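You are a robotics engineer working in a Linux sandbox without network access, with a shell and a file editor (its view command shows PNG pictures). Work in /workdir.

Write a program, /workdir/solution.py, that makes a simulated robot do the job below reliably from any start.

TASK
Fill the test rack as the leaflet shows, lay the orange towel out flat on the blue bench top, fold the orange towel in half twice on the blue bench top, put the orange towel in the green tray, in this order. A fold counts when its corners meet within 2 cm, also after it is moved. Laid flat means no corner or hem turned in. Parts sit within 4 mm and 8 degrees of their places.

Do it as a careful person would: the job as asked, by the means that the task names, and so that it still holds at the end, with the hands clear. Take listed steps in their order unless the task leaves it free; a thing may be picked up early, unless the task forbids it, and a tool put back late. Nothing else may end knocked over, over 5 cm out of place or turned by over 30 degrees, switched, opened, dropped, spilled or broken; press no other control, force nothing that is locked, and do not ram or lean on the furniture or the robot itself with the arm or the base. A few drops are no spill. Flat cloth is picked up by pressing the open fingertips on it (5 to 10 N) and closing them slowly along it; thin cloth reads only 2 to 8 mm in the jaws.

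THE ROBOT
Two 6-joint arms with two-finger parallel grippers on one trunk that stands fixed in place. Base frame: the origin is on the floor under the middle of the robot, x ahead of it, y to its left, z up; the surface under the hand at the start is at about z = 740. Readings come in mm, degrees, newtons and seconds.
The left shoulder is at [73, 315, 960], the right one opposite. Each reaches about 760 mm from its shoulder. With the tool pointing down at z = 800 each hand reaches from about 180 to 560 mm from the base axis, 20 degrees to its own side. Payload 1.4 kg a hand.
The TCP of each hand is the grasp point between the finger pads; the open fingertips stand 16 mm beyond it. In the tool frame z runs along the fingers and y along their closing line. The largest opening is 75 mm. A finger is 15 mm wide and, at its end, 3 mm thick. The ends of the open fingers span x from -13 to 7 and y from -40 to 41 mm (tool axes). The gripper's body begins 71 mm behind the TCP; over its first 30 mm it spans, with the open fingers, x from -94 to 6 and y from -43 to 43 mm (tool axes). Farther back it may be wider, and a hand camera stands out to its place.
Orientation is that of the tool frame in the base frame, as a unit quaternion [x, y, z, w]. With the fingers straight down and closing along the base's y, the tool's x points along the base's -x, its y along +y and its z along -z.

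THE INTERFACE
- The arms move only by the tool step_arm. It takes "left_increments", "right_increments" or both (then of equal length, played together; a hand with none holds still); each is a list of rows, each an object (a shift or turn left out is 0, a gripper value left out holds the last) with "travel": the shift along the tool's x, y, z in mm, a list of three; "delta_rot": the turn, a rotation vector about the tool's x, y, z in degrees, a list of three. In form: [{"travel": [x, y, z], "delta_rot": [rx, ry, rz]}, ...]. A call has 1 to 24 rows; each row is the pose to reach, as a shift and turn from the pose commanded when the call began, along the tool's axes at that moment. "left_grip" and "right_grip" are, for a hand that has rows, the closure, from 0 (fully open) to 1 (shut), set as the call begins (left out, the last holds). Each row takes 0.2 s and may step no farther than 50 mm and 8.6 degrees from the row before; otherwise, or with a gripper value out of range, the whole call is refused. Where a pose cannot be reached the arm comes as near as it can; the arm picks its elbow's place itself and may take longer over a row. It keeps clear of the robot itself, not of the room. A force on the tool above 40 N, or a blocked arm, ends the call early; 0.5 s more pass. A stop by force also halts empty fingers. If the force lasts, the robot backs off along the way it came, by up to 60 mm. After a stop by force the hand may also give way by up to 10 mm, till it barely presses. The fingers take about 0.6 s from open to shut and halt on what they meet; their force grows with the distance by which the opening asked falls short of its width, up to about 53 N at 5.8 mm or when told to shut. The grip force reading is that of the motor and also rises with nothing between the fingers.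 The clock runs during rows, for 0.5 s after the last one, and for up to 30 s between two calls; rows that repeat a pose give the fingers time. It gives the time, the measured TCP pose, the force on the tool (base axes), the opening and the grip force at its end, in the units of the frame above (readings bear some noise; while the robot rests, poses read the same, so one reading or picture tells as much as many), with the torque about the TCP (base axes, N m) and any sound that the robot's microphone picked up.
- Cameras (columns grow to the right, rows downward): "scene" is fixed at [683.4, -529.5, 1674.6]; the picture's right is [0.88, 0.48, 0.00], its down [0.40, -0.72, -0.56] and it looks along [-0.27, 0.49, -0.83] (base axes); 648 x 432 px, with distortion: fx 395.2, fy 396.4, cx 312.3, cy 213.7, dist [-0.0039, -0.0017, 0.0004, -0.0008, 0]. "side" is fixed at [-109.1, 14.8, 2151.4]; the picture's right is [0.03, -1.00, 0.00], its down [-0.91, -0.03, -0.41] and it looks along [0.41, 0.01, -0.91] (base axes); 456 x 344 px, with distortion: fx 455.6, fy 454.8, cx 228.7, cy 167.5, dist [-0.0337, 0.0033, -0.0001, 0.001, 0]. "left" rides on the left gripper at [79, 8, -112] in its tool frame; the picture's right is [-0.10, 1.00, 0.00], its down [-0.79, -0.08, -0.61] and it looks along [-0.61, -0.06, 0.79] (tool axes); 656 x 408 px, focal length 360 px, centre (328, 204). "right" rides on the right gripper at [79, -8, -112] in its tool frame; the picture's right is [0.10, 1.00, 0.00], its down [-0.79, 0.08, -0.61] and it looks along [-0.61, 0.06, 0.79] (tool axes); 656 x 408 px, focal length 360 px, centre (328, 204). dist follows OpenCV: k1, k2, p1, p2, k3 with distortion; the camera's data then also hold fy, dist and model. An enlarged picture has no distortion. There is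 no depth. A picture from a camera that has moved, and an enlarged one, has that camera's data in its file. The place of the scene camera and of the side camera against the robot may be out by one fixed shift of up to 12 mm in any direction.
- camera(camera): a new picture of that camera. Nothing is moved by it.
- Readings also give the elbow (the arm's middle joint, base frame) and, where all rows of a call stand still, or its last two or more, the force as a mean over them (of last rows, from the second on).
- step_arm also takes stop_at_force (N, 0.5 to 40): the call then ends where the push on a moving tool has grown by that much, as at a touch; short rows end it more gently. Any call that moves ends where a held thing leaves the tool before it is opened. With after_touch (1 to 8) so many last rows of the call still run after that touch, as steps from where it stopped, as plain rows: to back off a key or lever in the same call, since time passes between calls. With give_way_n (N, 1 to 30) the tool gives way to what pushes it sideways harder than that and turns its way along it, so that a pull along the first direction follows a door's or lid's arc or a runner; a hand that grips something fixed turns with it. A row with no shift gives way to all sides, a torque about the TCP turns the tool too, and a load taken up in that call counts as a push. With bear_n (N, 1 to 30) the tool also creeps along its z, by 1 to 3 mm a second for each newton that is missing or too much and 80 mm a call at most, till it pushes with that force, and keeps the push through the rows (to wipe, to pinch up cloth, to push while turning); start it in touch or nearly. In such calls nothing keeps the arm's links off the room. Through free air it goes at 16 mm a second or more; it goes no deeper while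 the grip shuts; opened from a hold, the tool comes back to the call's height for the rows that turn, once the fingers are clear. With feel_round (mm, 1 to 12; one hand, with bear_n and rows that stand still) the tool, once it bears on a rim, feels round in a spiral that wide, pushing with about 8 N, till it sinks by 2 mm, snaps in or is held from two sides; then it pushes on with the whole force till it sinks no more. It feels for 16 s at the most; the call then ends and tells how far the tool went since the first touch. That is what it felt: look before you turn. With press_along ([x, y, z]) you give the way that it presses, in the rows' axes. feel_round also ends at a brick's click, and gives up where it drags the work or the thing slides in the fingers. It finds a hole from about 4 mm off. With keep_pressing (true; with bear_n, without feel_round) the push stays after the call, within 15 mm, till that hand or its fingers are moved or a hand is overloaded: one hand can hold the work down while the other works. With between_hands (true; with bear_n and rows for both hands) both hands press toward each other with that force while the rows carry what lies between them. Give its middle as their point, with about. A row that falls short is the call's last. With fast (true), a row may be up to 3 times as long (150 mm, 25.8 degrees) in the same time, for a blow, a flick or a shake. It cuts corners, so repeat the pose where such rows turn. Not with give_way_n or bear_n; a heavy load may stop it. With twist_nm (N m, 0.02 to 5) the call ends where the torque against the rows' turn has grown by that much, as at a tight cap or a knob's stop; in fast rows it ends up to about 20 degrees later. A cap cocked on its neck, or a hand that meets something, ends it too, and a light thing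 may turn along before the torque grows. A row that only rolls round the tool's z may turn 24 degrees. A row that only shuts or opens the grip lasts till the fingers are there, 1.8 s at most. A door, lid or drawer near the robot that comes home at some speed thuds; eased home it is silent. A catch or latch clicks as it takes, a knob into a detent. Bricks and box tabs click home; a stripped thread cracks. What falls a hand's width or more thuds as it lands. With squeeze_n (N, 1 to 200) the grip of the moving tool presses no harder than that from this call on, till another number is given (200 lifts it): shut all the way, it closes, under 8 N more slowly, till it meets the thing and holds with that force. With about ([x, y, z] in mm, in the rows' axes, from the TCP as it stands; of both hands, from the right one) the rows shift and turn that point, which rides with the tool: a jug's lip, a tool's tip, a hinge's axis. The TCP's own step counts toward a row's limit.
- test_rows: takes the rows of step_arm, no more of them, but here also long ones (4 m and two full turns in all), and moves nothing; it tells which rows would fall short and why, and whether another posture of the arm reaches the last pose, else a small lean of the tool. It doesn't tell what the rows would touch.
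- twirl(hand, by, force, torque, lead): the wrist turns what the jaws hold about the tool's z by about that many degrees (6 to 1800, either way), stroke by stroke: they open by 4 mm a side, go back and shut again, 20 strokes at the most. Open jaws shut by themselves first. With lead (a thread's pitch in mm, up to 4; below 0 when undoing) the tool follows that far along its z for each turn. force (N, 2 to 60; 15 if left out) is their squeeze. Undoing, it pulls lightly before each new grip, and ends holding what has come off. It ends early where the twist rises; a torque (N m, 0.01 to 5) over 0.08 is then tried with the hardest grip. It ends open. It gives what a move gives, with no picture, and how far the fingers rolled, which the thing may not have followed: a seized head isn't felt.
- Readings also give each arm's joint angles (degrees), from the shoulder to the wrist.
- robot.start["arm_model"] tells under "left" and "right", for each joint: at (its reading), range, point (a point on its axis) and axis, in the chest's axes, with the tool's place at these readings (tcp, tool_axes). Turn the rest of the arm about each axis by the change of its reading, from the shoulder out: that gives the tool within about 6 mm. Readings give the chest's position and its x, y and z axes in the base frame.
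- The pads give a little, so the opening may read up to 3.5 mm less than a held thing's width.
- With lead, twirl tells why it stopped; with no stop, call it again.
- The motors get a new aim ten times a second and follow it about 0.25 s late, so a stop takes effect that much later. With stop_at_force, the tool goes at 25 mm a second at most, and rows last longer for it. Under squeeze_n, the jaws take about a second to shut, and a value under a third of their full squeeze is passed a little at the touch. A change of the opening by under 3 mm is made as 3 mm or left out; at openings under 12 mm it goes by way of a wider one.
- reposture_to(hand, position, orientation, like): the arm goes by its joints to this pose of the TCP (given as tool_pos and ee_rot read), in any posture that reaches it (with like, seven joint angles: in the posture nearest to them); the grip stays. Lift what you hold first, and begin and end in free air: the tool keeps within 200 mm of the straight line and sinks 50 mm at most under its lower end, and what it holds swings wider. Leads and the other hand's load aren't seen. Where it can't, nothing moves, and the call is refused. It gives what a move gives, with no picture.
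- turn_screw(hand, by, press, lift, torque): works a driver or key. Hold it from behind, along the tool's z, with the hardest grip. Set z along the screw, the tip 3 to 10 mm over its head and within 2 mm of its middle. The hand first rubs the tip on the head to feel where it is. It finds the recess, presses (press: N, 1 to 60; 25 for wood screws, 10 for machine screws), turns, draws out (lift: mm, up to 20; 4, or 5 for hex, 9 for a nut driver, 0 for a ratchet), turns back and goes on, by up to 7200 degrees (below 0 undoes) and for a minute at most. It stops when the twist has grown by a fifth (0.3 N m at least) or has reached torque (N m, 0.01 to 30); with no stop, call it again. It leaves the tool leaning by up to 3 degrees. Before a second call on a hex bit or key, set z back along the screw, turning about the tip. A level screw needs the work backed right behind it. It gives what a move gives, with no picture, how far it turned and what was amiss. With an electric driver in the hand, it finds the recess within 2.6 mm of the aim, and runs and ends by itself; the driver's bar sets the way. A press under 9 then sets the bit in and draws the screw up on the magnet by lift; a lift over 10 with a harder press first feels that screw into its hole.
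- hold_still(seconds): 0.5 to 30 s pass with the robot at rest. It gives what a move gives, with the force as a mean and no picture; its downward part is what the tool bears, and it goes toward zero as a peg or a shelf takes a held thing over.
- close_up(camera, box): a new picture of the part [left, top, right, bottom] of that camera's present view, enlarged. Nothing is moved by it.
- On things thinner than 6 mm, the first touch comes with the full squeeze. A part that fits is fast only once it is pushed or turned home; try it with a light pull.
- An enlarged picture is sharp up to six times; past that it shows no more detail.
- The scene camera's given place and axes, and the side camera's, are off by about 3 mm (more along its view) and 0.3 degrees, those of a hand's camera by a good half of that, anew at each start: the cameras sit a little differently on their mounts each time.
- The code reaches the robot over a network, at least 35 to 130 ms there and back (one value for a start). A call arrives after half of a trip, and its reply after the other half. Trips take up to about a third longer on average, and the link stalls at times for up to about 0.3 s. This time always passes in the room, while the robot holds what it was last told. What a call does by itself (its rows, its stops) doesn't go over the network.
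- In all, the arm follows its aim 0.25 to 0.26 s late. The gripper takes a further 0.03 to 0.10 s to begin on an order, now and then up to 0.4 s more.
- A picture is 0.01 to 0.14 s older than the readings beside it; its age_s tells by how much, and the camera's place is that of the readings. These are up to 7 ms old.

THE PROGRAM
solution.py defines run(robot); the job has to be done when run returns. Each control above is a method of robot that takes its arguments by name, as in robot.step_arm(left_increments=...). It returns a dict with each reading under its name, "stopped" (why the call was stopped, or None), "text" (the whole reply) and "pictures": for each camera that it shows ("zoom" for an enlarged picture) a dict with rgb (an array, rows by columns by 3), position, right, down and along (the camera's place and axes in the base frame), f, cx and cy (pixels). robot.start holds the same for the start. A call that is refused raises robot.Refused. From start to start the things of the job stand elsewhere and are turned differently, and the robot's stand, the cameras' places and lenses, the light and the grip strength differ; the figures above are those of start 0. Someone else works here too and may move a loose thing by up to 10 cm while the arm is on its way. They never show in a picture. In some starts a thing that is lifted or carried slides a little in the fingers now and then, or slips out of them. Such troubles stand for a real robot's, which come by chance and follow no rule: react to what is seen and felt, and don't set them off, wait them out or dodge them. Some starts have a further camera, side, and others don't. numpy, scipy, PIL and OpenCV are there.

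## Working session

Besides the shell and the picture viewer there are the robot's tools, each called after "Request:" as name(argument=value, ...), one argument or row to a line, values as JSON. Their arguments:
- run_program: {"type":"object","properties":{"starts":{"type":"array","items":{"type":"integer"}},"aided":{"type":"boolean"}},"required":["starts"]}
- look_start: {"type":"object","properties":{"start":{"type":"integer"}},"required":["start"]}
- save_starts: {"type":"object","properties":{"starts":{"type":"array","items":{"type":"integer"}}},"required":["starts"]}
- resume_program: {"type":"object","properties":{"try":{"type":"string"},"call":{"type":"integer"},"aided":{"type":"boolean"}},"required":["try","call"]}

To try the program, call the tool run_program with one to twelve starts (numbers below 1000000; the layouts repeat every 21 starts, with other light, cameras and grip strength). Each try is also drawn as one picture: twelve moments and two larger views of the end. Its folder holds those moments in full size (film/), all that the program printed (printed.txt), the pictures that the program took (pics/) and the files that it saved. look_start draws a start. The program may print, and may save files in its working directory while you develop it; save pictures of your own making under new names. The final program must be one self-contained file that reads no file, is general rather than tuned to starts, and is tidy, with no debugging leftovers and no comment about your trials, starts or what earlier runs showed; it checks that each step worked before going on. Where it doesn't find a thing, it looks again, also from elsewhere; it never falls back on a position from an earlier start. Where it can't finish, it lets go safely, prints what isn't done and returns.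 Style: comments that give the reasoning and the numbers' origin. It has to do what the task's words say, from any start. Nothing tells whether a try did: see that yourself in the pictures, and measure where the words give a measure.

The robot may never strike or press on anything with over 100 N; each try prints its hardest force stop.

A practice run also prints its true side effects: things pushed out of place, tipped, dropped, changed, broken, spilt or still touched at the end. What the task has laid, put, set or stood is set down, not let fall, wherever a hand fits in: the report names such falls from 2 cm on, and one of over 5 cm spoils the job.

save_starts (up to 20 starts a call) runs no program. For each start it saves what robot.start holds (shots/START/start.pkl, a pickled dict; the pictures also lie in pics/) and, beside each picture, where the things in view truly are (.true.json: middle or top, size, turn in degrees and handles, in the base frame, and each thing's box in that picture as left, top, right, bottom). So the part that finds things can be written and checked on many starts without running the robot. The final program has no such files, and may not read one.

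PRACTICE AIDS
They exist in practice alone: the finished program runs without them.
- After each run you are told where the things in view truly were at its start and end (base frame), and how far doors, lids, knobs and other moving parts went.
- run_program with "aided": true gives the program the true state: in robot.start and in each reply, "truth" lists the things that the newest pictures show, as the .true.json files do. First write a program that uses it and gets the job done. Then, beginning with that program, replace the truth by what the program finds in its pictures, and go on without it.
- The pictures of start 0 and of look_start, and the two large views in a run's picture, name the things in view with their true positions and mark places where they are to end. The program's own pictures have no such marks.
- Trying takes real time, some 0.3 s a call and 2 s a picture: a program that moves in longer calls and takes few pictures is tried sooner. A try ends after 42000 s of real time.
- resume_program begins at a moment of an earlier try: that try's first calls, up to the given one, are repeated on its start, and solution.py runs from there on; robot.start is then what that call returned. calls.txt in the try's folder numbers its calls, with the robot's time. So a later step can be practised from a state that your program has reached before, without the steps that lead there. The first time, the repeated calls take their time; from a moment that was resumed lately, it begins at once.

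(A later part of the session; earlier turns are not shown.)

```bash
cd /workdir && cat src/20_motion.py src/30_calibrate.py
```

```text
# ------------------------------------------------------------------ motion

MAX_OPENING = 75.0
ROW_TRAVEL, ROW_TURN = 48.0, 8.3    # just inside the limits of a row
# Friction keeps each joint behind its command by about this much (command
# minus reading); the figures are brought up to date after each free move.
FRICTION_LAG = np.array([0.4, 1.1, 0.7, 0.55, 0.6, 0.7])
# The expected size of an arm's errors: an offset for each joint (the brief's
# 2 to 6 degrees lie in the wrist), the shift and the turn of its camera on the
# mount, and the shift of the TCP in a middle posture ("some millimetres").
ARM_ERRORS = np.array([0.5, 0.7, 0.7, 3, 2.5, 3] + [1.5, 1.2, 2.5] + [0.2] * 3 + [4] * 3)
MIDDLE_POSTURE = np.array([0, 20, 100, 60, 0, 0.0])


def line(start, end, step=40.0):
    """Poses along a straight line, at most `step` apart."""
    count = int(max(norm(end[0] - start[0]) / step,
                    norm(turn_of(end[1] @ start[1].T)) / (step / 6), 1) + 0.999)
    return [blend(start, end, (k + 1) / count) for k in range(count)]


def swing(hand, start, end):
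    """Poses between two others by way of the joints, which keeps them within
    reach; the height changes evenly."""
    first, last = joints_for(hand, start), joints_for(hand, end)
    count = int(max(norm(end[0] - start[0]) / 40, abs(last - first).max() / 7, 1) + 0.999)
    poses = []
    for part in np.arange(1, count + 1) / count:
        point, axes = forward(hand, first + part * (last - first))
        poses.append((at_height(point, start[0][2] + part * (end[0][2] - start[0][2])), axes))
    return poses


def eased(path):
    """The path with its last step slowed.  A sudden stop throws the soft
    joints on by a few millimetres, and friction holds them there."""
    return path[:-1] + [blend(path[-2], path[-1], part) for part in (0.5, 0.8, 0.95, 1, 1)]


class Arm:
    """What an arm was told, what it reads, and how far its readings are out.

    `aim` is the pose last commanded, in the robot's own terms.  `goal` and
    `pose` are where the hand should be and is, in the room.
    """

    def __init__(self, hand, start):
        self.hand = hand
        self.set_errors(np.zeros(len(ARM_ERRORS)))
        self.lag = np.array([-FRICTION_LAG, 0 * FRICTION_LAG, FRICTION_LAG])
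        self.way = np.zeros(6, int)     # how each joint last turned: -1, 0 or 1
        self.held = None                # an item, with its pose in the tool frame
        self.take(start)
        self.target = self.read
        self.aim = forward(hand, self.read)
        self.view = Picture(hand, start["pictures"][hand])      # stands for any whole picture
        self.mount = compose(inverse(self.aim), self.view.read_pose)
        hide_hand(self.view, self)

    def take(self, reply):
        axes = Rotation.from_quat(reply[f"{self.hand}_ee_rot"]).as_matrix()
        self.read = joints_for(self.hand, (np.array(reply[f"{self.hand}_tool_pos"]), axes))
        self.width = reply[f"{self.hand}_grip_width"]
        self.force = np.array(reply[f"{self.hand}_ft_force"])

    def set_errors(self, errors):
        self.errors = errors
        self.shift = (errors[12:] + forward(self.hand, MIDDLE_POSTURE)[0]
                      - forward(self.hand, MIDDLE_POSTURE + errors[:6])[0])

    def true_pose(self, read):
        return shifted(forward(self.hand, read + self.errors[:6]), self.shift)

    def reading_for(self, pose):
        return joints_for(self.hand, shifted(pose, -self.shift)) - self.errors[:6]

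    def reading_at(self, picture):
        return joints_for(self.hand, compose(picture.read_pose, inverse(self.mount)))

    @property
    def true_mount(self):
        return nudged(self.mount, self.errors[6:12])

    @property
    def pose(self):
        return self.true_pose(self.read)

    @property
    def goal(self):
        return self.true_pose(self.target)

    def reaches(self, pose, margin=0.0):
        return within_range(self.reading_for(pose), margin)

    def lead(self, target):
        """The aim that brings the joints to `target`: each is led by its lag."""
        moving = abs(target - self.target) > 0.03
        self.way = np.where(moving, np.sign(target - self.target), self.way).astype(int)
        self.target = target
        return forward(self.hand, target + self.lag[self.way + 1, range(6)])

    def rebase(self):
        """Count the next move from where the joints are, not where they should be."""
        self.target, self.way = self.read, 0 * self.way

    def learn_lag(self, before):
        """A joint that has just turned freely shows its lag in that direction."""
        lag = joints_for(self.hand, self.aim) - self.read
        for joint in np.nonzero((self.read - before) * self.way > 0.25)[0]:
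            if abs(lag[joint]) < 2 * FRICTION_LAG[joint] + 0.3:
                known = self.lag[self.way[joint] + 1]
                known[joint] += 0.35 * (lag[joint] - known[joint])


class Rig:
    """The robot's controls in terms of true poses."""

    def __init__(self, robot):
        self.robot = robot
        self.arms = {hand: Arm(hand, robot.start) for hand in SIDE}
        self.fixed = {name: Picture(name, data) for name, data in robot.start["pictures"].items()
                      if name not in SIDE}
        self.fixed_errors = {name: np.zeros(6) for name in self.fixed}
        self.reply = robot.start

    def take(self, reply):
        self.reply = reply
        for arm in self.arms.values():
            arm.take(reply)

    def jump(self, hand, pose):
        """Go to a pose by the joints.  This also makes the aim known again
        after a call that has changed it by itself."""
        arm = self.arms[hand]
        arm.rebase()
        aim = arm.lead(arm.reading_for(pose))
        q, side = joints_for(hand, aim).tolist(), SIDE[hand]
        self.take(self.robot.reposture_to(
            hand=hand, position=aim[0].tolist(),
            orientation=Rotation.from_matrix(aim[1]).as_quat().tolist(),
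            like=[-side * q[0], q[1], 0, q[2], q[3], 90 + side * q[4], side * q[5]]))
        arm.aim = aim

    def play(self, paths, free=True, **options):
        """Take the hands along their lists of poses, all in the same time.
        `free` says that they touch nothing on the way."""
        count = max(len(path) for path in paths.values())
        arms = [self.arms[hand] for hand in paths]
        rows = [[arm.aim for arm in arms]]
        for k in range(count):
            aims = [arm.lead(arm.reading_for(path[min(k, len(path) - 1)]))
                    for arm, path in zip(arms, paths.values())]
            pairs = list(zip(rows[-1], aims))
            parts = int(max(max(norm(b[0] - a[0]) / ROW_TRAVEL,
                                norm(turn_of(b[1] @ a[1].T)) / ROW_TURN) for a, b in pairs)) + 1
            rows += [[blend(a, b, (n + 1) / parts) for a, b in pairs] for n in range(parts)]
        before = [arm.read for arm in arms]
        for first in range(1, len(rows), 24):
            self.send(arms, rows[first:first + 24], options)
        if free:
            for arm, read in zip(arms, before):
                arm.learn_lag(read)

    def send(self, arms, rows, options):
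        increments = {}
        for arm, aims in zip(arms, zip(*rows)):
            steps = [compose(inverse(arm.aim), aim) for aim in aims]
            increments[f"{arm.hand}_increments"] = [
                {"travel": shift.tolist(), "delta_rot": turn_of(axes).tolist()} for shift, axes in steps]
            arm.aim = aims[-1]
        self.take(self.robot.step_arm(**increments, **options))
        if (self.reply["stopped"] and "bear_n" not in options) or "out of reach" in self.reply["text"]:
            for arm in arms:
                arm.target, arm.aim = arm.read, forward(arm.hand, arm.read)
            raise Trouble(f"a move ended early: {self.reply['stopped'] or 'out of reach'}")

    def move(self, hand, *poses, step=40.0, **options):
        """Go through the poses along straight lines."""
        path = [self.arms[hand].goal]
        for pose in poses:
            path += line(path[-1], pose, step)
        self.play({hand: eased(path)[1:]}, **options)

    def grip(self, hands, opening, rows=1, **options):
        grips = {f"{hand}_grip": 1 - opening / MAX_OPENING for hand in hands}
        self.play({hand: [self.arms[hand].goal] * rows for hand in hands}, False, **grips, **options)

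    def place_picture(self, picture):
        if picture.camera in SIDE:
            arm = self.arms[picture.camera]
            picture.pose = compose(arm.true_pose(arm.reading_at(picture)), arm.true_mount)
            if not picture.hidden.any():
                hide_hand(picture, arm)
        else:
            picture.pose = nudged(picture.read_pose, self.fixed_errors[picture.camera])
        return picture

    def look(self, camera, points=None):
        """A new picture with its camera's true pose, enlarged to the given
        points if they fill only a part of it."""
        if points is not None:
            if camera in SIDE:
                arm = self.arms[camera]
                whole, arm.view.pose = arm.view, compose(arm.pose, arm.true_mount)
            else:
                whole = self.place_picture(self.fixed[camera])
            pixels = whole.project(points)
            size = np.maximum(np.ptp(pixels, axis=0), whole.size / 6)
            size = whole.size * min((size / whole.size).max(), 1)
            corner = np.clip((pixels.min(0) + pixels.max(0) - size) / 2, 0, whole.size - size)
            if size[0] < 0.9 * whole.size[0]:
                reply = self.robot.close_up(camera=camera, box=[int(v) for v in (*corner, *(corner + size))])
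                return self.place_picture(Picture(camera, reply["pictures"]["zoom"]))
        return self.place_picture(Picture(camera, self.robot.camera(camera=camera)["pictures"][camera]))


# --------------------------------------------------------------- clearance

# The robot's own parts, as far as test_rows keeps the hands off them.
CHEST = np.array([[-75, -445, 815], [160, 445, 860]])   # the plate that carries the arms
SHOULDER_RADIUS, SHOULDER_TOP = 70.0, 1040.0


def finger_points(opening, side):
    """Points all over a finger, in the tool frame.  It is a wedge that grows
    from the tip, as given in the brief, to the gripper's body."""
    return np.array([(x, side * (opening / 2 + thick * (3 + 26 * part)), 16 - 87 * part)
                     for part in np.linspace(0, 1, 9)
                     for x in np.linspace(-13 - 81 * part, 7, 3 + int(8 * part))
                     for thick in (0, 1)])


@functools.cache
def hand_points(opening):
    """Points all over a hand: the fingers, the body, the camera on its stalk."""
    body = [(x, y, z) for x in (-94, -60, -25, 6) for y in (-43, 0, 43) for z in (-71, -120, -170)]
    camera = [(x, y, z) for x in (35, 62, 96) for y in (-24, 24) for z in (-95, -130)]
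    return np.concatenate([finger_points(opening, -1), finger_points(opening, 1), body, camera])


def hide_hand(picture, arm):
    """Mark where a hand's camera sees its own fingers and their rail."""
    rail = [(x, y, z) for x in (-94, 10) for y in (-62, 62) for z in (-58, -110)]
    for points in (finger_points(arm.width, -1), finger_points(arm.width, 1), rail):
        picture.hide(points, 0.9, arm.true_mount)


def box_distance(points, box):
    return norm(np.maximum(np.maximum(box[0] - points, points - box[1]), 0))


def column_distance(points, radius, top, square=False):
    """Distance to an upright column whose axis passes through the origin."""
    beside = np.maximum(abs(points[:, :2]) - radius, 0) if square else points[:, :2]
    beside = np.maximum(norm(beside) - (0 if square else radius), 0)
    return np.hypot(beside, np.maximum(points[:, 2] - top, 0))


def body_distance(hand, points):
    return np.minimum(box_distance(points, CHEST), column_distance(
        points - flat(shoulder(hand), 0), SHOULDER_RADIUS, SHOULDER_TOP))


# ------------------------------------------------------------- calibration
# The rack is flat, finely marked and of known height, so each picture of it
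# tells where the camera was.  A few such pictures give the errors of both arms
# and of the fixed cameras, all against the same rack.

FINGERTIPS = np.array([[6.6, -39, 13.2], [6.6, 39, 13.2]])  # as the camera sees them, open
FIXED_ERRORS = np.array([8.0] * 3 + [0.3] * 3)              # from the brief
JOINT_PLAY = np.array([0.1, 0.1, 0.15, 0.2, 0.2, 0.2])      # what the offsets leave unexplained


class Sighting:
    """Points of the rack and the pixels at which a picture shows them."""

    def __init__(self, picture, rack, good):
        self.picture = picture
        self.points = RACK_POINTS[good][::good.sum() // 12]
        self.pixels = picture.project(placed(rack, self.points))


def sight_rack(picture, rack):
    """A sighting of the rack near the given pose, or None.  The camera's aim
    is less sure than its place, so the camera is turned towards the match."""
    for reach, yaws, step in ((170, (-6, 0, 6), 4), (55, (-6, -3, 0, 3, 6), 2.5)):
        ranges = rack[0][:2, None] + [-reach, reach]
        score, found = match_rack(picture, *ranges, heading(rack[1][:, 0]) + np.array(yaws), step)
        rays = unit([found[0] - picture.pose[0], rack[0] - picture.pose[0]])
        picture.pose = picture.pose[0], turn(np.degrees(np.cross(*rays))) @ picture.pose[1]
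    fit, good = fit_rack(picture, (rack[0], found[1]), (7, 4, 2, 1.2))
    return Sighting(picture, fit, good) if score > 0.5 and good.mean() > 0.6 else None


def calibrate(rig, rack, sightings, fingertips):
    """Set the errors of arms and cameras that explain the sightings and the
    fingertips' pixels best; returns the rack's pose."""
    spreads = ([[20, 20, 5]] + [ARM_ERRORS] * 2 + [FIXED_ERRORS] * len(rig.fixed)
               + [JOINT_PLAY] * len(sightings))
    cuts = np.cumsum([len(spread) for spread in spreads])
    readings = [rig.arms[s.picture.camera].reading_at(s.picture) if s.picture.camera in SIDE else None
                for s in sightings]

    def apply(x):
        (dx, dy, yaw), *parts = np.split(x, cuts[:-1])
        for arm in rig.arms.values():
            arm.set_errors(parts.pop(0))
        for name in rig.fixed:
            rig.fixed_errors[name] = parts.pop(0)
        return nudged(rack, np.array([dx, dy, 0, 0, 0, yaw])), parts

    def errors(x):
        moved, plays = apply(x)
        misses = []
        for sighting, reading, play in zip(sightings, readings, plays):
            picture = sighting.picture
            if reading is None:
                pose = nudged(picture.read_pose, rig.fixed_errors[picture.camera])
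            else:
                arm = rig.arms[picture.camera]
                pose = compose(arm.true_pose(reading + play), arm.true_mount)
            misses.append(picture.project(placed(moved, sighting.points), pose) - sighting.pixels)
        for picture, pixels in fingertips:
            misses.append(picture.project(FINGERTIPS, rig.arms[picture.camera].true_mount) - pixels)
        return np.concatenate([np.concatenate(misses).ravel() / 0.5, x / np.concatenate(spreads)])

    return apply(least_squares(errors, np.zeros(cuts[-1]), method="lm", ftol=1e-3).x)[0]
```

```bash
cd /workdir && cat src/40_items.py src/50_bench.py
```

```text
# ------------------------------------------------- bottles, vials and the cup

class Kind:
    """The shape and look of a kind of item, measured in enlarged pictures.

    `parts` are its convex parts from the bottom up, each as (height, radius)
    pairs; a square part gives half its side.  `marks` tell for a colour where
    it must show and where it must not, as (towards the camera, sideways, up).
    """

    def __init__(self, name, parts, marks, square=False):
        self.name, self.marks, self.square = name, marks, square
        self.columns = [(max(radius for _, radius in part), part[-1][0]) for part in parts]
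        self.width, self.height = 2 * self.columns[0][0], self.columns[-1][1]
        angles = np.radians(np.arange(45, 405, 90 if square else 12))
        ring = np.stack([np.cos(angles), np.sin(angles)], 1) * (np.sqrt(2) if square else 1)
        self.parts = [np.concatenate([flat(radius * ring, z) for z, radius in part]) for part in parts]


def bottle(colour):
    return Kind(f"{colour} bottle", [[(0, 12), (43, 12), (49, 7.8)], [(49, 7.8), (61, 7.8), (72, 3.6)]], {
        colour: ([(4, 9, 45), (4, -9, 45), (10, 0, 46), (12, 0, 39), (9, 7, 41), (9, -7, 41)],
                 [(0, 17, 40), (0, -17, 40), (0, 17, 10), (0, -17, 10), (18, 0, 0)]),
        "white": ([(0, 0, 71), (0, 4, 62), (0, -4, 62), (5, 0, 58)], [])})


BOTTLES = {colour: bottle(colour) for colour in RINGS}
VIAL = Kind("vial", [[(0, 8.5), (1.7, 10), (50, 10)], [(50, 10.4), (58, 10.4), (60, 9.2)]], {
    "dark": ([(0, 0, 60), (7, 0, 60), (-7, 0, 60), (0, 7, 60), (0, -7, 60), (9, 0, 55)],
             [(0, 18, 60), (0, -18, 60), (-18, 0, 60), (-13, 13, 60), (-13, -13, 60),
              (15, 0, 40), (10, 10, 35), (10, -10, 35)])}, square=True)
CUP = Kind("cup", [[(0, 16.5), (50, 16.9)]], {
    "yellow": ([(15, 0, 50), (-15, 0, 50), (0, 15, 50), (0, -15, 50), (-10, 10, 50), (-10, -10, 50),
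                (17, 0, 25), (15, 0, 5)],
               [(0, 22, 50), (0, -22, 50), (-22, 0, 50), (-16, 16, 50), (-16, -16, 50), (24, 0, 0)])})
KINDS = [*BOTTLES.values(), VIAL, CUP]


class Item:
    """An upright item; its pose is that of the middle of its foot."""

    def __init__(self, kind, pose, camera=None):
        self.kind, self.pose, self.camera = kind, pose, camera

    @property
    def place(self):
        return self.pose[0]

    def distance(self, points):
        local = placed(inverse(self.pose), points)
        return np.min([column_distance(local, *column, self.kind.square) for column in self.kind.columns], 0)


def item_outline(picture, kind, pose):
    """Points of the item (in its own frame) that lie on the borders of its
    parts in the picture, with their pixels and outward normals."""
    points, normals, above = [], [], []
    for part in kind.parts[::-1]:
        pixels = picture.project(placed(pose, part)).astype(np.float32)
        hull = cv2.convexHull(pixels, returnPoints=False)[:, 0]
        for a, b in zip(hull, np.roll(hull, -1)):
            count = int(norm(part[b] - part[a]) / 2.5) + 1
            for share in (np.arange(count) + 0.5) / count:
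                pixel = pixels[a] + share * (pixels[b] - pixels[a])
                if all(cv2.pointPolygonTest(other, pixel.tolist(), True) < -1 for other in above):
                    points.append(part[a] + share * (part[b] - part[a]))
                    normals.append(unit((pixels[b] - pixels[a])[::-1] * [1, -1]))
        above.append(pixels[hull])
    return np.array(points), picture.project(placed(pose, points)), np.array(normals)


def fit_item(picture, kind, pose, spread, reaches):
    """The pose at which the item's outline lies on edges in the picture, and
    the share of the outline that does.  `spread` tells how far each of the
    three shifts and three turns may be out."""
    scale = 1 / picture.pixel_size(pose[0])
    middle = np.array([0, 0, 0.7 * kind.height])
    change, spread = np.zeros(6), np.maximum(spread, 0.001)

    def changed(change):
        return compose(nudged((placed(pose, middle), pose[1]), change), (-middle, np.eye(3)))

    for reach in reaches:
        reach = max(reach * scale, 2.0)
        points, pixels, normals = item_outline(picture, kind, changed(change))
        offsets = np.arange(-reach - 1.5, reach + 1.51, 0.5)
        profile = sample(picture.smooth, pixels[:, None] + offsets[:, None] * normals[:, None])
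        contrast, offsets = norm(profile[:, 2:] - profile[:, :-2]), offsets[1:-1]
        found, strength = peak_offsets(offsets, contrast, contrast * np.exp(-0.5 * (offsets / reach) ** 2))
        edges = pixels + found[:, None] * normals
        seen = picture.sees(placed(changed(change), points)[None])[0]
        good = seen & (strength > 5)
        if good.sum() < 12:
            return pose, 0.0

        def errors(change, points=points, edges=edges, normals=normals):
            return ((picture.project(placed(changed(change), points)) - edges) * normals).sum(1) / scale

        change = robust_fit(lambda x: errors(x)[good], change, spread, 0.3)
        good &= abs(errors(change)) < max(0.7, 0.9 / scale)
    # The long sides fit wherever the item is along them, so its ends count more.
    axis = unit(np.subtract(*picture.project(placed(pose, [middle, 0 * middle]))))
    weight = 1 + 3 * (normals @ axis) ** 2
    sharp = np.minimum(strength / 15, 1)
    return changed(change), (good * sharp) @ weight / max(seen @ weight, 0.6 * weight.sum())


def find_items(picture, cells):
    """The items that stand on these cells of the bench (a map's x and y)."""
    cells, items = flat(cells), []
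    towards = unit(flat(picture.pose[0] - cells, 0))
    for kind in KINDS:
        colour = next(iter(kind.marks))
        near = ndimage.maximum_filter(picture.colours[colour], int(picture.focal[0] / 12))
        hinted = (sample(near, picture.project(cells + 0.8 * kind.height * UP)) > 0.5) & picture.sees(
            cells + 0.8 * kind.height * UP)
        if not hinted.any():
            continue
        axes = np.stack([towards[hinted], np.cross(UP, towards[hinted]), 0 * towards[hinted] + UP], 1)
        score = hinted.astype(float)
        for colour, marks in kind.marks.items():
            for wanted, offsets in zip((1, 0), marks):
                if offsets:
                    pixels = picture.project(cells[hinted, None] + offsets @ axes)
                    shown = ndimage.map_coordinates(picture.colours[colour], pixels.T[::-1], order=1)
                    score[hinted] *= 1 - abs(shown - wanted).mean(0)
        score = ndimage.gaussian_filter(score, 0.7)
        while score.max() > 0.4:
            place = cells.reshape(-1, 3)[score.argmax()]
            score[norm(cells - place) < kind.width] = 0
            fits = [fit_item(picture, kind, (place, rot_z(yaw)), [5, 5, 0, 0, 0, 20 * kind.square], (3, 2, 1))
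                    for yaw in ((0, 30, 60) if kind.square else (0,))]
            pose, quality = max(fits, key=lambda fit: fit[1])
            if quality > 0.5:
                items.append(Item(kind, pose, picture.camera))
                items[-1].quality = quality  # DEV
    return items


# ---------------------------------------------------------------- the bench

CELL = 5.0
CELLS = grid((100, 1100), (-750, 950), CELL)    # the map covers more than the arms reach
PARKED = {hand: (np.array([230.0, 560 * side, 1000]), tool_axes(55 * side)) for hand, side in SIDE.items()}
RACK_BOX = np.array([[*-RACK_HALF, BENCH_Z - RACK_TOP], [*RACK_HALF, 0]])
RACK_CORNERS = flat(RACK_HALF * [(-1, -1), (-1, 1), (1, 1), (1, -1)], 0)
TRAY_TOP = BENCH_Z + 30
LEAFLET_TOP = BENCH_Z + 270


def cell_of(points):
    index = np.rint((np.asarray(points)[..., :2] - CELLS[0, 0]) / CELL).astype(int)
    return tuple(np.moveaxis(np.clip(index, 0, np.array(CELLS.shape[:2]) - 1), -1, 0))


def largest_patch(mask):
    labels, count = ndimage.label(mask)
    return labels == np.bincount(labels.ravel(), minlength=2)[1:].argmax() + 1


def on_map(picture, colour, z=BENCH_Z):
    """The cells at which a picture shows this colour, at the height z."""
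    points = flat(CELLS, z)
    return (sample(picture.colours[colour], picture.project(points)) > 0.5) & picture.sees(points)


@functools.cache
def viewpoints(hand):
    """Poses above the bench from which a hand may look at it."""
    poses = [(at_height(shoulder(hand) + radius * rot_z(swing_angle)[:, 0], z), tool_axes(swing_angle + roll, lean))
             for swing_angle in SIDE[hand] * np.arange(-70, 51, 12) for radius in (230, 300, 370, 440, 510)
             for z in (900, 960, 1020, 1090) for roll in range(-90, 91, 30) for lean in (0, 15, 30, 45)]
    poses = [pose for pose in poses if within_range(joints_for(hand, pose), 6) and joints_for(hand, pose)[1] > -25]
    return np.array([pose[0] for pose in poses]), np.array([pose[1] for pose in poses])


class Bench:
    """What is known of the things on the bench, and moves that keep off them."""

    def __init__(self, rig):
        self.rig = rig
        self.rack = None
        self.items = []         # standing loose
        self.racked = {}        # by their holes, with their poses in the rack's frame
        self.tray = None        # as a box
        # Until the far part of the bench has been seen, it counts as taken.
        self.leaflet = np.array([[570, -900, BENCH_Z], [1200, 900, LEAFLET_TOP]])
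        self.blue, self.paper, self.green, self.towel = np.zeros((4,) + CELLS.shape[:2], bool)

    # -- looking

    @property
    def top(self):
        """The cells of the bench top: the hull of the blue that has been seen."""
        cells = np.argwhere(largest_patch(ndimage.binary_opening(self.blue, iterations=3)))
        top = np.zeros(self.blue.shape, np.uint8)
        return cv2.fillConvexPoly(top, cv2.convexHull(np.int32(cells[:, ::-1])), 1) > 0

    def note_furniture(self, picture):
        """Add a picture to the maps of the bench, the tray and the leaflet."""
        self.blue |= on_map(picture, "bench")
        self.green |= on_map(picture, "green", BENCH_Z + 3) & on_map(picture, "green", TRAY_TOP - 3)
        self.towel = (self.towel | on_map(picture, "orange")) & ~on_map(picture, "bench")
        if picture.camera in SIDE:      # the hands see the leaflet's foot from the front
            self.paper |= ndimage.binary_opening(on_map(picture, "white"), iterations=2)
        if self.green.sum() * CELL ** 2 > 10000:
            cells = CELLS[largest_patch(self.green)]
            self.tray = np.array([flat(cells.min(0) - CELL), flat(cells.max(0) + CELL, TRAY_TOP)])

    def place_leaflet(self):
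        behind_rack = CELLS[..., 0] > self.rack[0][0] + RACK_HALF[1] + 60
        cells = CELLS[ndimage.binary_opening(self.paper & ~self.blue & behind_rack & self.top, iterations=2)]
        if len(cells):
            foot = cells[cells[:, 0] < cells[:, 0].min() + 120]
            self.leaflet = np.array([flat(foot.min(0) - [10, 30]), [1200, foot[:, 1].max() + 30, LEAFLET_TOP]])

    def note_items(self, picture):
        """Bring the list of loose items up to date; returns those in this picture."""
        near = (norm(flat(CELLS) - picture.pose[0]) < 2.0 * (picture.pose[0][2] - BENCH_Z)) & picture.sees(flat(CELLS, 775))
        near &= ndimage.binary_dilation(self.top, iterations=2)
        if not near.any():
            return []
        found = find_items(picture, grid(*zip(CELLS[near].min(0), CELLS[near].max(0) + CELL), 2.5))
        found = [item for item in found if near[cell_of(item.place)]
                 and box_distance(placed(inverse(self.rack), item.place), RACK_BOX) > 5]

        def stale(old):
            axis = old.place + np.outer([0.5, 0.9], old.kind.height * UP)
            gone = (sample(picture.colours["bench"], picture.project([axis])) > 0.5) & picture.sees(axis[None])
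            return gone.all() or any(norm(new.place - old.place) < 18 or old.kind is new.kind is not VIAL
                                     for new in found)

        self.items = [old for old in self.items if not stale(old)] + found
        return found

    def views(self, hand, points, farthest, flattest):
        """For each of the hand's viewpoints, which of the points it shows from
        no farther than `farthest` and no flatter than the angle `flattest`."""
        arm, (places, axes) = self.rig.arms[hand], viewpoints(hand)
        rays = points - (places + axes @ arm.true_mount[0])[:, None]
        pixels = arm.view.project(rays @ (axes @ arm.true_mount[1]), (np.zeros(3), np.eye(3)))
        return (arm.view.shows(pixels, 15) & (sample(arm.view.hidden, pixels) == 0) & (norm(rays) < farthest)
                & (-unit(rays)[..., 2] > np.sin(np.radians(flattest))))

    def go_to_view(self, hand, scores):
        """Go to the best of the hand's viewpoints that is clear; returns its number."""
        places, axes = viewpoints(hand)
        for best in np.argsort(-scores)[:min(400, (scores > 0).sum())]:
            pose = places[best], axes[best]
            if self.rig.arms[hand].reaches(pose, 2) and self.room(hand, pose) > 35:
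                self.travel(hand, pose, MAX_OPENING)
                return best
        return None

    def survey(self, hand, done):
        """Look over the part of the bench within the hand's reach, view by
        view, until done() or all has been seen."""
        within = (norm(CELLS - shoulder(hand)[:2]) < 640) & (CELLS[..., 1] * SIDE[hand] > -60)
        points = flat(CELLS[::6, ::6][(self.top & within)[::6, ::6]], BENCH_Z + 30)
        seen, wanted = self.views(hand, points, 560, 42), np.ones(len(points))
        for _ in range(8):
            distance = norm(viewpoints(hand)[0] - self.rig.arms[hand].goal[0])
            best = self.go_to_view(hand, seen @ wanted - 1.5 - distance / 100)
            if best is None:
                return
            picture = self.rig.look(hand)
            note("survey")  # DEV
            self.note_furniture(picture)
            self.note_items(picture)
            if done():
                return
            wanted[seen[best]] *= 0.15      # a thing at the picture's border may have been missed

    def find(self, kind):
        """The nearest item of a kind to the rack; it is searched for if none is known."""
        def known():
            return [item for item in self.items if item.kind is kind]

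        for hand in ("left", "right", "left"):
            if not known():
                self.park(OTHER[hand])
                self.survey(hand, known)
        if not known():
            raise Trouble(f"no {kind.name} is to be seen")
        return min(known(), key=lambda item: norm(item.place - self.rack[0]))

    def see_rack(self, picture, rack=None):
        """The rack's pose as a hand's picture shows it, or None if it is not
        about where it is expected."""
        rack, view, held = rack or self.rack, picture.copy(), self.rig.arms[picture.camera].held
        frames = [(rack, item) for item in self.racked.values()]
        for frame, item in frames + ([] if held is None else [(self.rig.arms[picture.camera].pose, held)]):
            for part in item.kind.parts:
                view.hide(placed(compose(frame, item.pose), part), 0.5)
        rack, good = fit_rack(view, rack, (6, 3, 1.2), (6, 6, 2, 0.4, 0.4, 1))
        seen = view.sees(placed(rack, [RACK_POINTS])).sum()
        say("  rack", good.sum(), seen, rack[0] - self.rack[0])  # DEV
        return rack if good.sum() > max(25, 0.5 * seen) else None

    def check_racked(self, picture, holes):
        """Strike off those items that the picture does not show home in their holes."""
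        rack = self.see_rack(picture) or self.rack
        note("racked")  # DEV
        for hole in holes:
            item = self.racked[hole]
            pose = compose(rack, item.pose)
            fit, quality = fit_item(picture, item.kind, pose, [1, 1, 1, 1, 1, 1], (2, 1))
            say("racked", item.kind.name, round(quality, 2), fit[0] - pose[0])  # DEV

    def review_rack(self):
        """Look at the rack from above; it may have been moved."""
        self.park("left")
        around = placed(self.rack, np.concatenate([RACK_CORNERS * size for size in ([1, 1, 1], [3.5, 1, 1], [1, 2.1, 1])]))
        shown = self.views("right", around, 600, 45).sum(1).astype(float)
        for _ in range(4):
            best = self.go_to_view("right", shown)
            if best is None:
                break
            shown[norm(viewpoints("right")[0] - viewpoints("right")[0][best]) < 80] = 0
            picture = self.rig.look("right")
            note("review")  # DEV
            guess = self.rack
            for reach, turn_reach, step in ((130, 40, 4), (15, 6, 2)):
                _, guess = match_rack(picture, *(guess[0][:2, None] + [-reach, reach]),
                                      heading(guess[1][:, 0]) + np.linspace(-turn_reach, turn_reach, 11), step)
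            rack = self.see_rack(picture, guess)
            if rack is not None:
                self.rack = flat(rack[0], RACK_TOP), rot_z(heading(rack[1][:, 0]))
                self.note_furniture(picture)
                self.note_items(picture)
                return
        raise Trouble("the rack is not to be seen")

    # -- moving

    def distance(self, points, skip=None):
        """How near the points come to the things on the bench."""
        near = [box_distance(points, self.leaflet)]
        if self.tray is not None:
            near.append(box_distance(points, self.tray))
        if self.rack is not None:
            in_rack = placed(inverse(self.rack), points)
            near += [box_distance(in_rack, RACK_BOX) + 15] + [item.distance(in_rack) for item in self.racked.values()]
        near += [item.distance(points) for item in self.items
                 if item is not skip and norm(item.place[:2] - points[0, :2]) < 250]
        return np.min(near)

    def room(self, hand, pose, opening=MAX_OPENING, skip=None):
        """The hand's distance from all that it must not touch.  The robot
        keeps it off its own body by the readings, so these count too."""
        points = hand_points(opening)
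        as_read = placed(forward(hand, self.rig.arms[hand].reading_for(pose)), points)
        points = placed(pose, points)
        return min(self.distance(points, skip), points[:, 2].min() - BENCH_Z + 10,
                   body_distance(hand, np.concatenate([points, as_read])).min() - 8)

    def travel(self, hand, goal, opening=None):
        """Go up, across and down to the goal, as low as keeps the hand and its
        item well clear of things; what slips out then has not far to fall."""
        arm = self.rig.arms[hand]
        start, width = arm.goal, round(max(arm.width, opening or 0))
        heap = BENCH_Z + 80 * ndimage.binary_dilation(self.towel & self.top, iterations=3) if self.blue.any() else None

        load = [] if arm.held is None else [placed(arm.held.pose, arm.held.kind.parts[0])]

        def room(pose):
            points = placed(pose, np.concatenate(load + [hand_points(width)]))
            above = np.inf if heap is None else (points[:, 2] - heap[cell_of(points)]).min() + 8
            return min(self.room(hand, pose, width), self.distance(points), above)

        best = -np.inf, None
        for floor in np.arange(min(start[0][2], goal[0][2]), 1031, 15):
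            ends = [(at_height(point, max(point[2], floor)), axes) for point, axes in (start, goal)]
            across = [ends[0]] + swing(hand, *ends)
            dense = [blend(a, b, part) for a, b in zip(across, across[1:]) for part in (0.33, 0.67, 1)]
            least = min(map(room, dense)) if all(arm.reaches(pose, -4) for pose in across) else -1
            if least > best[0] + 1:
                best = least, across
            if least > 20:
                break
        path = [start]
        for pose in best[1] + [goal]:
            if norm(pose[0] - path[-1][0]) + norm(turn_of(pose[1] @ path[-1][1].T)) > 0.01:
                path += line(path[-1], pose, 48)
        grip = {} if opening is None else {f"{hand}_grip": 1 - opening / MAX_OPENING}
        self.rig.play({hand: eased(path)[1:] if len(path) > 1 else path}, **grip)

    def park(self, hand):
        if norm(self.rig.arms[hand].goal[0] - PARKED[hand][0]) > 40:
            self.travel(hand, PARKED[hand])

    # -- getting ready

    def find_rack(self):
        """Look for the rack with the fixed cameras, then with the hands."""
        def pictures():
            yield from map(self.rig.look, self.rig.fixed)
            for hand, y in (("right", -450), ("right", -150), ("left", 150), ("left", 450)):
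                self.park(OTHER[hand])
                for lean in (0, 20):
                    self.travel(hand, (np.array([330.0, y, 1020]), tool_axes(0, lean)))
                    yield self.rig.look(hand)

        for picture in pictures():
            _, rack = match_rack(picture, (180, 700), (-650, 650), range(0, 360, 12), 5)
            closer = self.rig.look(picture.camera, placed(rack, RACK_CORNERS * 2))
            for turned in (0, 180):     # from afar its two ends look much alike
                guess = rack[0], rot_z(turned) @ rack[1]
                score, guess = match_rack(closer, *(rack[0][:2, None] + [-30, 30]),
                                          heading(guess[1][:, 0]) + np.arange(-9, 10, 3), 2.5)
                if score > 0.6:
                    return guess
        raise Trouble("the rack is nowhere to be seen")

    def get_ready(self):
        """Find the rack, calibrate on it and map the bench."""
        rig = self.rig
        for hand in SIDE:
            rig.jump(hand, PARKED[hand])
        self.rack = self.find_rack()
        sightings, fingertips, pictures = [], [], []

        def sight(camera):
            whole = rig.look(camera)
            pictures.append(whole)
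            if camera in SIDE:
                tips = find_fingertips(whole, whole.project(FINGERTIPS, rig.arms[camera].mount))
                fingertips.extend([] if tips is None else [(whole, tips)])
            small = whole.pixel_size(self.rack[0]) > 1.2
            sighting = sight_rack(rig.look(camera, placed(self.rack, RACK_CORNERS * [3, 1.8, 0])) if small else whole,
                                  self.rack)
            note("rack", ok=sighting is not None)  # DEV
            if sighting is not None:
                sightings.append(sighting)
                self.rack = calibrate(rig, self.rack, sightings, fingertips)
            return sighting is not None

        for camera in rig.fixed:
            sight(camera)
        for hand in ("right", "left"):
            self.park(OTHER[hand])
            shown = self.views(hand, placed(self.rack, RACK_CORNERS * 1.1), 680, 27).all(1)
            postures = np.array([joints_for(hand, pose) for pose in zip(*viewpoints(hand))])
            # Postures far apart tell the joints' offsets from each other.
            novelty, count = 1000 - norm(viewpoints(hand)[0] - self.rack[0]), 0
            for _ in range(8):
                best = self.go_to_view(hand, shown * novelty)
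                count += best is not None and sight(hand)
                if best is None or count == 4:
                    break
                novelty = np.minimum(novelty, norm((postures - postures[best]) * [1, 1, 1, 1, 1, 0.6]))
            if count < 2:
                raise Trouble(f"the {hand} hand's camera does not make out the rack")
        for picture in pictures + [Picture(hand, rig.robot.start["pictures"][hand]) for hand in SIDE]:
            self.note_furniture(rig.place_picture(picture))
```

```bash
cd /workdir && cat src/60_rack.py src/90_run.py exp/dev.py; ls exp tools runs
```

```text
# --------------------------------------------------------- filling the rack

# The leaflet's steps: bottles into the rings of their colour, vials into the
# square holes, the cup into the big hole.
STEPS = ([(BOTTLES[colour], ring) for colour, ring in RINGS.items()]
         + [(VIAL, square) for square in SQUARES] + [(CUP, CUP_HOLE)])
GRIP_HEIGHT = 44.0      # the fingertips stay 6 mm above the rack when an item is home
SQUEEZE = 25.0          # firm against the rim of a hole, mild for thin plastic
HOVER = 70.0            # from here the fingertips clear every item


def tool_yaws(item_pose, kind):
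    """The yaws at which the jaws can close on an item: any, or square to a vial's faces."""
    return heading(item_pose[1][:, 0]) + np.arange(0, 360, 90) if kind.square else np.arange(-180, 180, 15)


def hover_over(grasp):
    return shifted(grasp, grasp[1][:, 2] * HOVER / grasp[1][2, 2])


def plan_grasp(bench, hand, item, leans):
    """The pose and opening that leave the fingers most room, or None."""
    arm, best = bench.rig.arms[hand], (0, None)
    heap = np.minimum(CELL * ndimage.distance_transform_edt(bench.towel), 75) + BENCH_Z
    for lean in leans:
        for yaw in tool_yaws(item.pose, item.kind):
            grasp = item.place + GRIP_HEIGHT * UP, tool_axes(yaw, lean)
            way_in = [blend(grasp, hover_over(grasp), part) for part in (0, 0.15, 0.4, 1)]
            cost = 0.1 * abs(lean) + 0.01 * norm(turn_of(grasp[1] @ arm.goal[1].T))
            if 20 - cost < best[0] or not all(arm.reaches(pose, 2) for pose in way_in):
                continue
            for gap in (11, 8, 5):
                opening = item.kind.width + 2 * gap
                room = min(bench.room(hand, pose, opening, item) for pose in way_in)
                points = placed(grasp, hand_points(opening))
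                # Brushing the towel does no harm, but pinching it would.
                soft = np.clip((points[:, 2] - heap[cell_of(points)]).min() + 5, 4, 10)
                score = 10 + min(room, gap, soft) - cost
                if room > 1 and score > best[0]:
                    best = score, (grasp, opening)
    return best[1]


def pick(bench, hand, item, leans):
    """Grip an item and lift it a little."""
    rig, arm, kind = bench.rig, bench.rig.arms[hand], item.kind
    bench.park(OTHER[hand])
    for _ in range(5):
        plan = plan_grasp(bench, hand, item, leans)
        if plan is None:
            raise Trouble(f"no room to grip the {kind.name}")
        grasp, opening = plan
        if item.camera == hand and norm(hover_over(grasp)[0] - arm.goal[0]) < 20 and norm(
                turn_of(grasp[1] @ arm.goal[1].T)) < 17:
            break
        bench.travel(hand, hover_over(grasp), MAX_OPENING)
        bench.items.remove(item)
        found = [new for new in bench.note_items(rig.look(hand)) if new.kind is kind]
        note("hover")  # DEV
        if not found:
            raise Trouble(f"the {kind.name} is no longer where it was seen")
        item = min(found, key=lambda new, old=item: norm(new.place - old.place))
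    bench.items.remove(item)
    rig.move(hand, hover_over(grasp), grasp, step=20, **{f"{hand}_grip": 1 - opening / MAX_OPENING})
    miss = placed(inverse(arm.pose), grasp[0])  # DEV
    rig.grip([hand], 0, 5, squeeze_n=SQUEEZE)
    say("pick", hand, kind.name, "miss", miss, "w", arm.width, "open", opening, "yaw", round(heading(np.cross(grasp[1][:, 1], UP))))  # DEV
    if not -4 < arm.width - kind.width < 3:
        rig.grip([hand], opening)
        raise Trouble(f"the jaws did not close on the {kind.name}")
    # The jaws centre the item and square it to themselves.
    arm.held = Item(kind, (placed(inverse(arm.pose), item.place) * [1, 0, 1],
                           grasp[1].T @ rot_z(heading(np.cross(grasp[1][:, 1], UP)))))
    rig.move(hand, shifted(grasp, 20 * UP), step=12)


def check_grip(arm):
    if arm.width < arm.held.kind.width - 5:
        name, arm.held = arm.held.kind.name, None
        raise Trouble(f"the {name} has slipped out of the {arm.hand} hand")


def measure_held(rig, hand):
    """See how the item sits in the jaws; the bare bench should be behind it.

    One camera can't tell a shift across the fingers from a slide along them.
    Up to 3 mm it is taken for the first, which the approach may leave."""
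    arm, held = rig.arms[hand], rig.arms[hand].held
    check_grip(arm)
    picture = rig.look(hand)
    picture.pose = arm.true_mount
    fits = []
    for across in (-2.5, 0, 2.5):
        pose, quality = fit_item(picture, held.kind, shifted(held.pose, [across, 0, 0]), [4, 1, 0, 1, 2, 0], (2, 1, 1))
        fits.append((quality - 0.01 * norm(pose[0] - held.pose[0]), pose))
    if max(score for score, _ in fits) < 0.8:
        for slide, swing_angle in itertools.product((-4, 0, 4, 8, 12, 16), (-18, -12, -6, 0, 6, 12, 18)):
            guess = compose((np.array([0, 0, slide]), rot_y(swing_angle)), held.pose)
            pose, quality = fit_item(picture, held.kind, guess, [0, 1, 2, 1, 2, 0], (2, 1))
            fits.append((quality - 0.05 - 0.003 * norm(pose[0] - held.pose[0]), pose))
    score, pose = max(fits, key=lambda fit: fit[0])
    say("held", hand, held.kind.name, "q", round(score, 2), "d", pose[0] - held.pose[0], turn_of(pose[1] @ held.pose[1].T))  # DEV
    note("held", kind=held.kind.name, before=held.pose, after=pose, mount=arm.true_mount)  # DEV
    if score > 0.5:
        held.pose = pose


def holding(held, place, yaw):
    """The tool pose at which the held item stands upright at a place."""
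    return compose((place, rot_z(yaw)), inverse(held.pose))


def stand(bench, hand):
    """Stand the held item on a free spot where the right hand can take it."""
    rig, arm, best = bench.rig, bench.rig.arms[hand], (-np.inf, None, None)
    held, opening = arm.held, arm.held.kind.width + 14
    bare = CELL * ndimage.distance_transform_edt(bench.top & ~bench.towel)
    for place in flat(grid((220, 520), (-160, 161), 20)).reshape(-1, 3):
        space = min(bare[cell_of(place)] + 35, bench.distance(place[None] + 10 * UP), 90)
        score = space - 0.03 * abs(place[1]) - 0.1 * max(norm(place[:2] - shoulder("right")[:2]) - 430, 0)
        if bare[cell_of(place)] < 25 or score < best[0]:
            continue
        if plan_grasp(bench, "right", Item(CUP, (place, np.eye(3))), [0]) is None:
            continue
        for yaw in sorted(range(-120, 121, 15), key=lambda yaw: abs(yaw + 45 * SIDE[hand])):
            pose = holding(held, place, yaw)
            if all(arm.reaches(p, 3) and bench.room(hand, p, opening) > 10 for p in (pose, hover_over(pose))):
                best = score, place, yaw
                break
    _, place, yaw = best
    if place is None:
        raise Trouble("no free spot within reach")
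    bench.travel(hand, holding(held, place + 20 * UP, yaw))
    measure_held(rig, hand)
    # Aiming 4 mm too low makes sure that the item is down before it is let go.
    rig.move(hand, holding(held, place + 10 * UP, yaw), holding(held, place - 4 * UP, yaw), step=10, free=False)
    stood, arm.held = compose(arm.pose, held.pose), None
    rig.grip([hand], opening)
    rig.move(hand, hover_over(arm.goal), step=25)
    bench.items.append(Item(held.kind, (flat(stood[0]), rot_z(heading(stood[1][:, 0])))))
    return bench.items[-1]


def settle(rig, hand, pose):
    """Come down to a pose with every joint turning the way it will go on to
    turn.  Friction then leaves the same error each time, which can be taken off."""
    arm = rig.arms[hand]
    end = arm.reading_for(pose)
    back = arm.reading_for(shifted(pose, 12 * UP)) - end
    back = np.where(back < -0.1, np.minimum(back, -0.7), np.maximum(back, 0.7))
    path = line(arm.goal, arm.true_pose(end + back), 15)
    rig.play({hand: path + [arm.true_pose(end + part * back) for part in (1, 0.6, 0.3, 0.1, 0.03, 0, 0)]}, False)


def try_hole(bench, hole, yaw):
    """Line the held item up over its hole by eye and push it in.  The holes
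    leave 1 mm all round, so it may meet the rim; then it is lifted for a new go."""
    rig, arm = bench.rig, bench.rig.arms["right"]
    held, misses = arm.held, 0
    goal = holding(held, placed(bench.rack, hole + 10 * UP), yaw)
    wanted = hole + 4 * UP, bench.rack[1].T @ rot_z(yaw)

    def observe():
        """The rack's pose as the camera sees it now, and the item's in the rack's frame."""
        check_grip(arm)
        rack = bench.see_rack(rig.look("right"))
        note("over", kind=held.kind.name, before=held.pose, after=held.pose, mount=arm.true_mount)  # DEV
        if rack is None:
            raise Trouble("the rack is not where it was")
        return rack, compose(inverse(rack), compose(arm.pose, held.pose))

    for go in range(8):
        settle(rig, "right", goal)
        rack, seen = observe()
        say("over", held.kind.name, "foot", seen[0] - hole, turn_of(seen[1] @ wanted[1].T))  # DEV
        correction = compose(compose(rack, wanted), inverse(compose(rack, seen)))
        if norm((seen[0] - hole)[:2]) < 0.6 + 0.2 * go:
            top = arm.pose[0][2] - seen[0][2]
            drift = arm.pose[0]  # DEV
            rig.move("right", shifted(goal, -(seen[0][2] + 11) * UP), step=4, free=False)
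            say("down", round(top - arm.pose[0][2], 1), arm.pose[0] - drift, arm.force)  # DEV
            if top - arm.pose[0][2] > 5:
                rig.move("right", shifted(goal, -(seen[0][2] + HOLE_DEPTH + 5) * UP), step=6, free=False)
                say("home", round(top - arm.pose[0][2], 1), arm.force)  # DEV
                if top - arm.pose[0][2] > HOLE_DEPTH - 6:
                    return True
                rig.move("right", goal, step=10, free=False)
            else:
                # The foot is on the rim, which tells how far from the camera it is.
                rack, seen = observe()
                ray = unit(held.pose[0] - arm.true_mount[0])
                slide = ray * np.clip(seen[0][2], -8, 8) / ray[2]
                held.pose = shifted(held.pose, slide)
                off = seen[0] - hole + rack[1].T @ arm.pose[1] @ slide
                say("rim", seen[0] - hole, off)  # DEV
                correction = rack[1] @ (-off * [1, 1, 0]) - (arm.pose[1] @ slide)[2] * UP, np.eye(3)
            misses += 1
            if misses == 3:
                break
        goal = compose(correction, goal)
    rig.move("right", shifted(goal, 12 * UP), step=10, free=False)
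    return False


def insert(bench, hole):
    """Put the right hand's item into a hole of the rack."""
    rig, arm = bench.rig, bench.rig.arms["right"]
    held, kind, centre = arm.held, arm.held.kind, flat(hole, 0)
    measure_held(rig, "right")

    def score(yaw):
        poses = [holding(held, placed(bench.rack, centre + z * UP), yaw) for z in (-HOLE_DEPTH, 0, 60)]
        if not all(arm.reaches(pose, 2) for pose in poses):
            return -np.inf
        return min(min(bench.room("right", pose, kind.width + 8) for pose in poses), 12) - 0.02 * abs(wrap(yaw))

    yaw = max(tool_yaws(bench.rack, kind), key=score)
    bench.travel("right", holding(held, placed(bench.rack, centre + 22 * UP), yaw))
    if not try_hole(bench, centre, yaw):
        raise Trouble(f"the {kind.name} does not go into its hole")
    arm.held = None
    rig.grip(["right"], kind.width + 10)
    rig.move("right", shifted(arm.goal, 20 * UP), shifted(arm.goal, (HOVER + 10) * UP), step=25, free=False)
    bench.racked[hole] = Item(kind, (centre - HOLE_DEPTH * UP, np.eye(3)))
    bench.check_racked(rig.look("right"), [hole])


def rack_item(bench, kind, hole):
    """The left hand passes on what the right hand can't reach, by way of the bench."""
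    item = bench.find(kind)
    leans = (0, 10, 20, 30, -12)
    if plan_grasp(bench, "right", item, [0]) is None:
        hand = next((hand for hand in SIDE if plan_grasp(bench, hand, item, leans)), None)
        if hand is None:
            raise Trouble(f"neither hand can grip the {kind.name}")
        pick(bench, hand, item, leans)
        item = stand(bench, hand)
    pick(bench, "right", item, [0])
    insert(bench, hole)


def free_hands(bench):
    """After trouble: put down what is still held and draw the hands back."""
    for hand, arm in bench.rig.arms.items():
        if arm.goal[0][2] < BENCH_Z + GRIP_HEIGHT + HOVER - 5:
            bench.rig.move(hand, (at_height(arm.goal[0], BENCH_Z + GRIP_HEIGHT + HOVER), arm.goal[1]), step=20)
        if arm.held is not None and arm.width > arm.held.kind.width - 5:
            stand(bench, hand)
        arm.held = None


def fill_rack(bench):
    bench.survey("left", lambda: len(bench.items) >= len(STEPS))
    bench.place_leaflet()
    say("items", [(i.kind.name, i.place[:2].round().tolist()) for i in bench.items], "leaflet", bench.leaflet.ravel(), "tray", bench.tray.ravel())  # DEV
    for _ in range(len(STEPS) + 3):
        undone = [(kind, hole) for kind, hole in STEPS if hole not in bench.racked]
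        if not undone:
            return
        try:
            rack_item(bench, *undone[0])
        except Trouble as trouble:
            print(f"Trying again: {trouble}.")
            say("TROUBLE", trouble)  # DEV
            free_hands(bench)
            bench.review_rack()


def run(robot):
    bench = Bench(Rig(robot))
    bench.get_ready()
    say("rack", bench.rack[0], *[arm.errors for arm in bench.rig.arms.values()])  # DEV
    fill_rack(bench)
    bench.park("right")


# ---- dev only
import pickle, time, traceback
np.set_printoptions(precision=1, suppress=True, linewidth=200)
LOG = []
class Logged:
    def __init__(s, robot):
        s.r = robot; s.start = robot.start; s.Refused = robot.Refused; s.t0 = time.time()
        LOG.append(dict(call='start', args={}, reply=dict(robot.start)))
    def __getattr__(s, name):
        def f(**k):
            try: r = getattr(s.r, name)(**k)
            except s.r.Refused as e:
                LOG.append(dict(call=name, args=k, refused=str(e))); raise
            LOG.append(dict(call=name, args=k, reply=dict(r))); return r
        return f
def ncalls(): return sum(1 for l in LOG if 'reply' in l) - 1
def note(tag, **k):
    LOG.append(dict(note=tag, n=ncalls(), **k))
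def say(*a):
    t = [l['reply']['time'] for l in LOG if 'reply' in l and 'time' in l['reply']][-1]
    with open('say.txt', 'a') as f: print(f'[{ncalls()} {t:.0f}s]', *a, file=f)
def truth(name):
    return [t for t in LOG[0]['reply']['truth'] if name in t['name']]
def run(robot):
    try: main(Logged(robot))
    except Exception:
        say(traceback.format_exc()); print(traceback.format_exc()[-600:])
    finally:
        pickle.dump(LOG, open('log.pkl', 'wb'))
exp:
base.py
dev.py
e1.py
e2.py
e3.py
e4.py
rackfit.py
tw.py

runs:
003_start0
004_start0
005_start0
005_start14
005_start3
005_start4
006_start1
006_start13
006_start17
006_start2
006_start24
006_start30
006_start5
006_start8
007_start1
008_start0
008_start2
009_start1
009_start10
009_start11
009_start12
009_start13
009_start3
009_start4
009_start5
009_start6
009_start7
009_start8
009_start9

tools:
a1.py
a10.py
a11.py
a2.py
a3.py
a4.py
a5.py
a6.py
a7.py
a8.py
a9.py
b1.py
b2.py
b3.py
b4.py
b5.py
b6.py
b7.py
b8.py
b9.py
fake.py
lg.py
lm.py
mont.py
rp.py
t_rack.py
u.py
```

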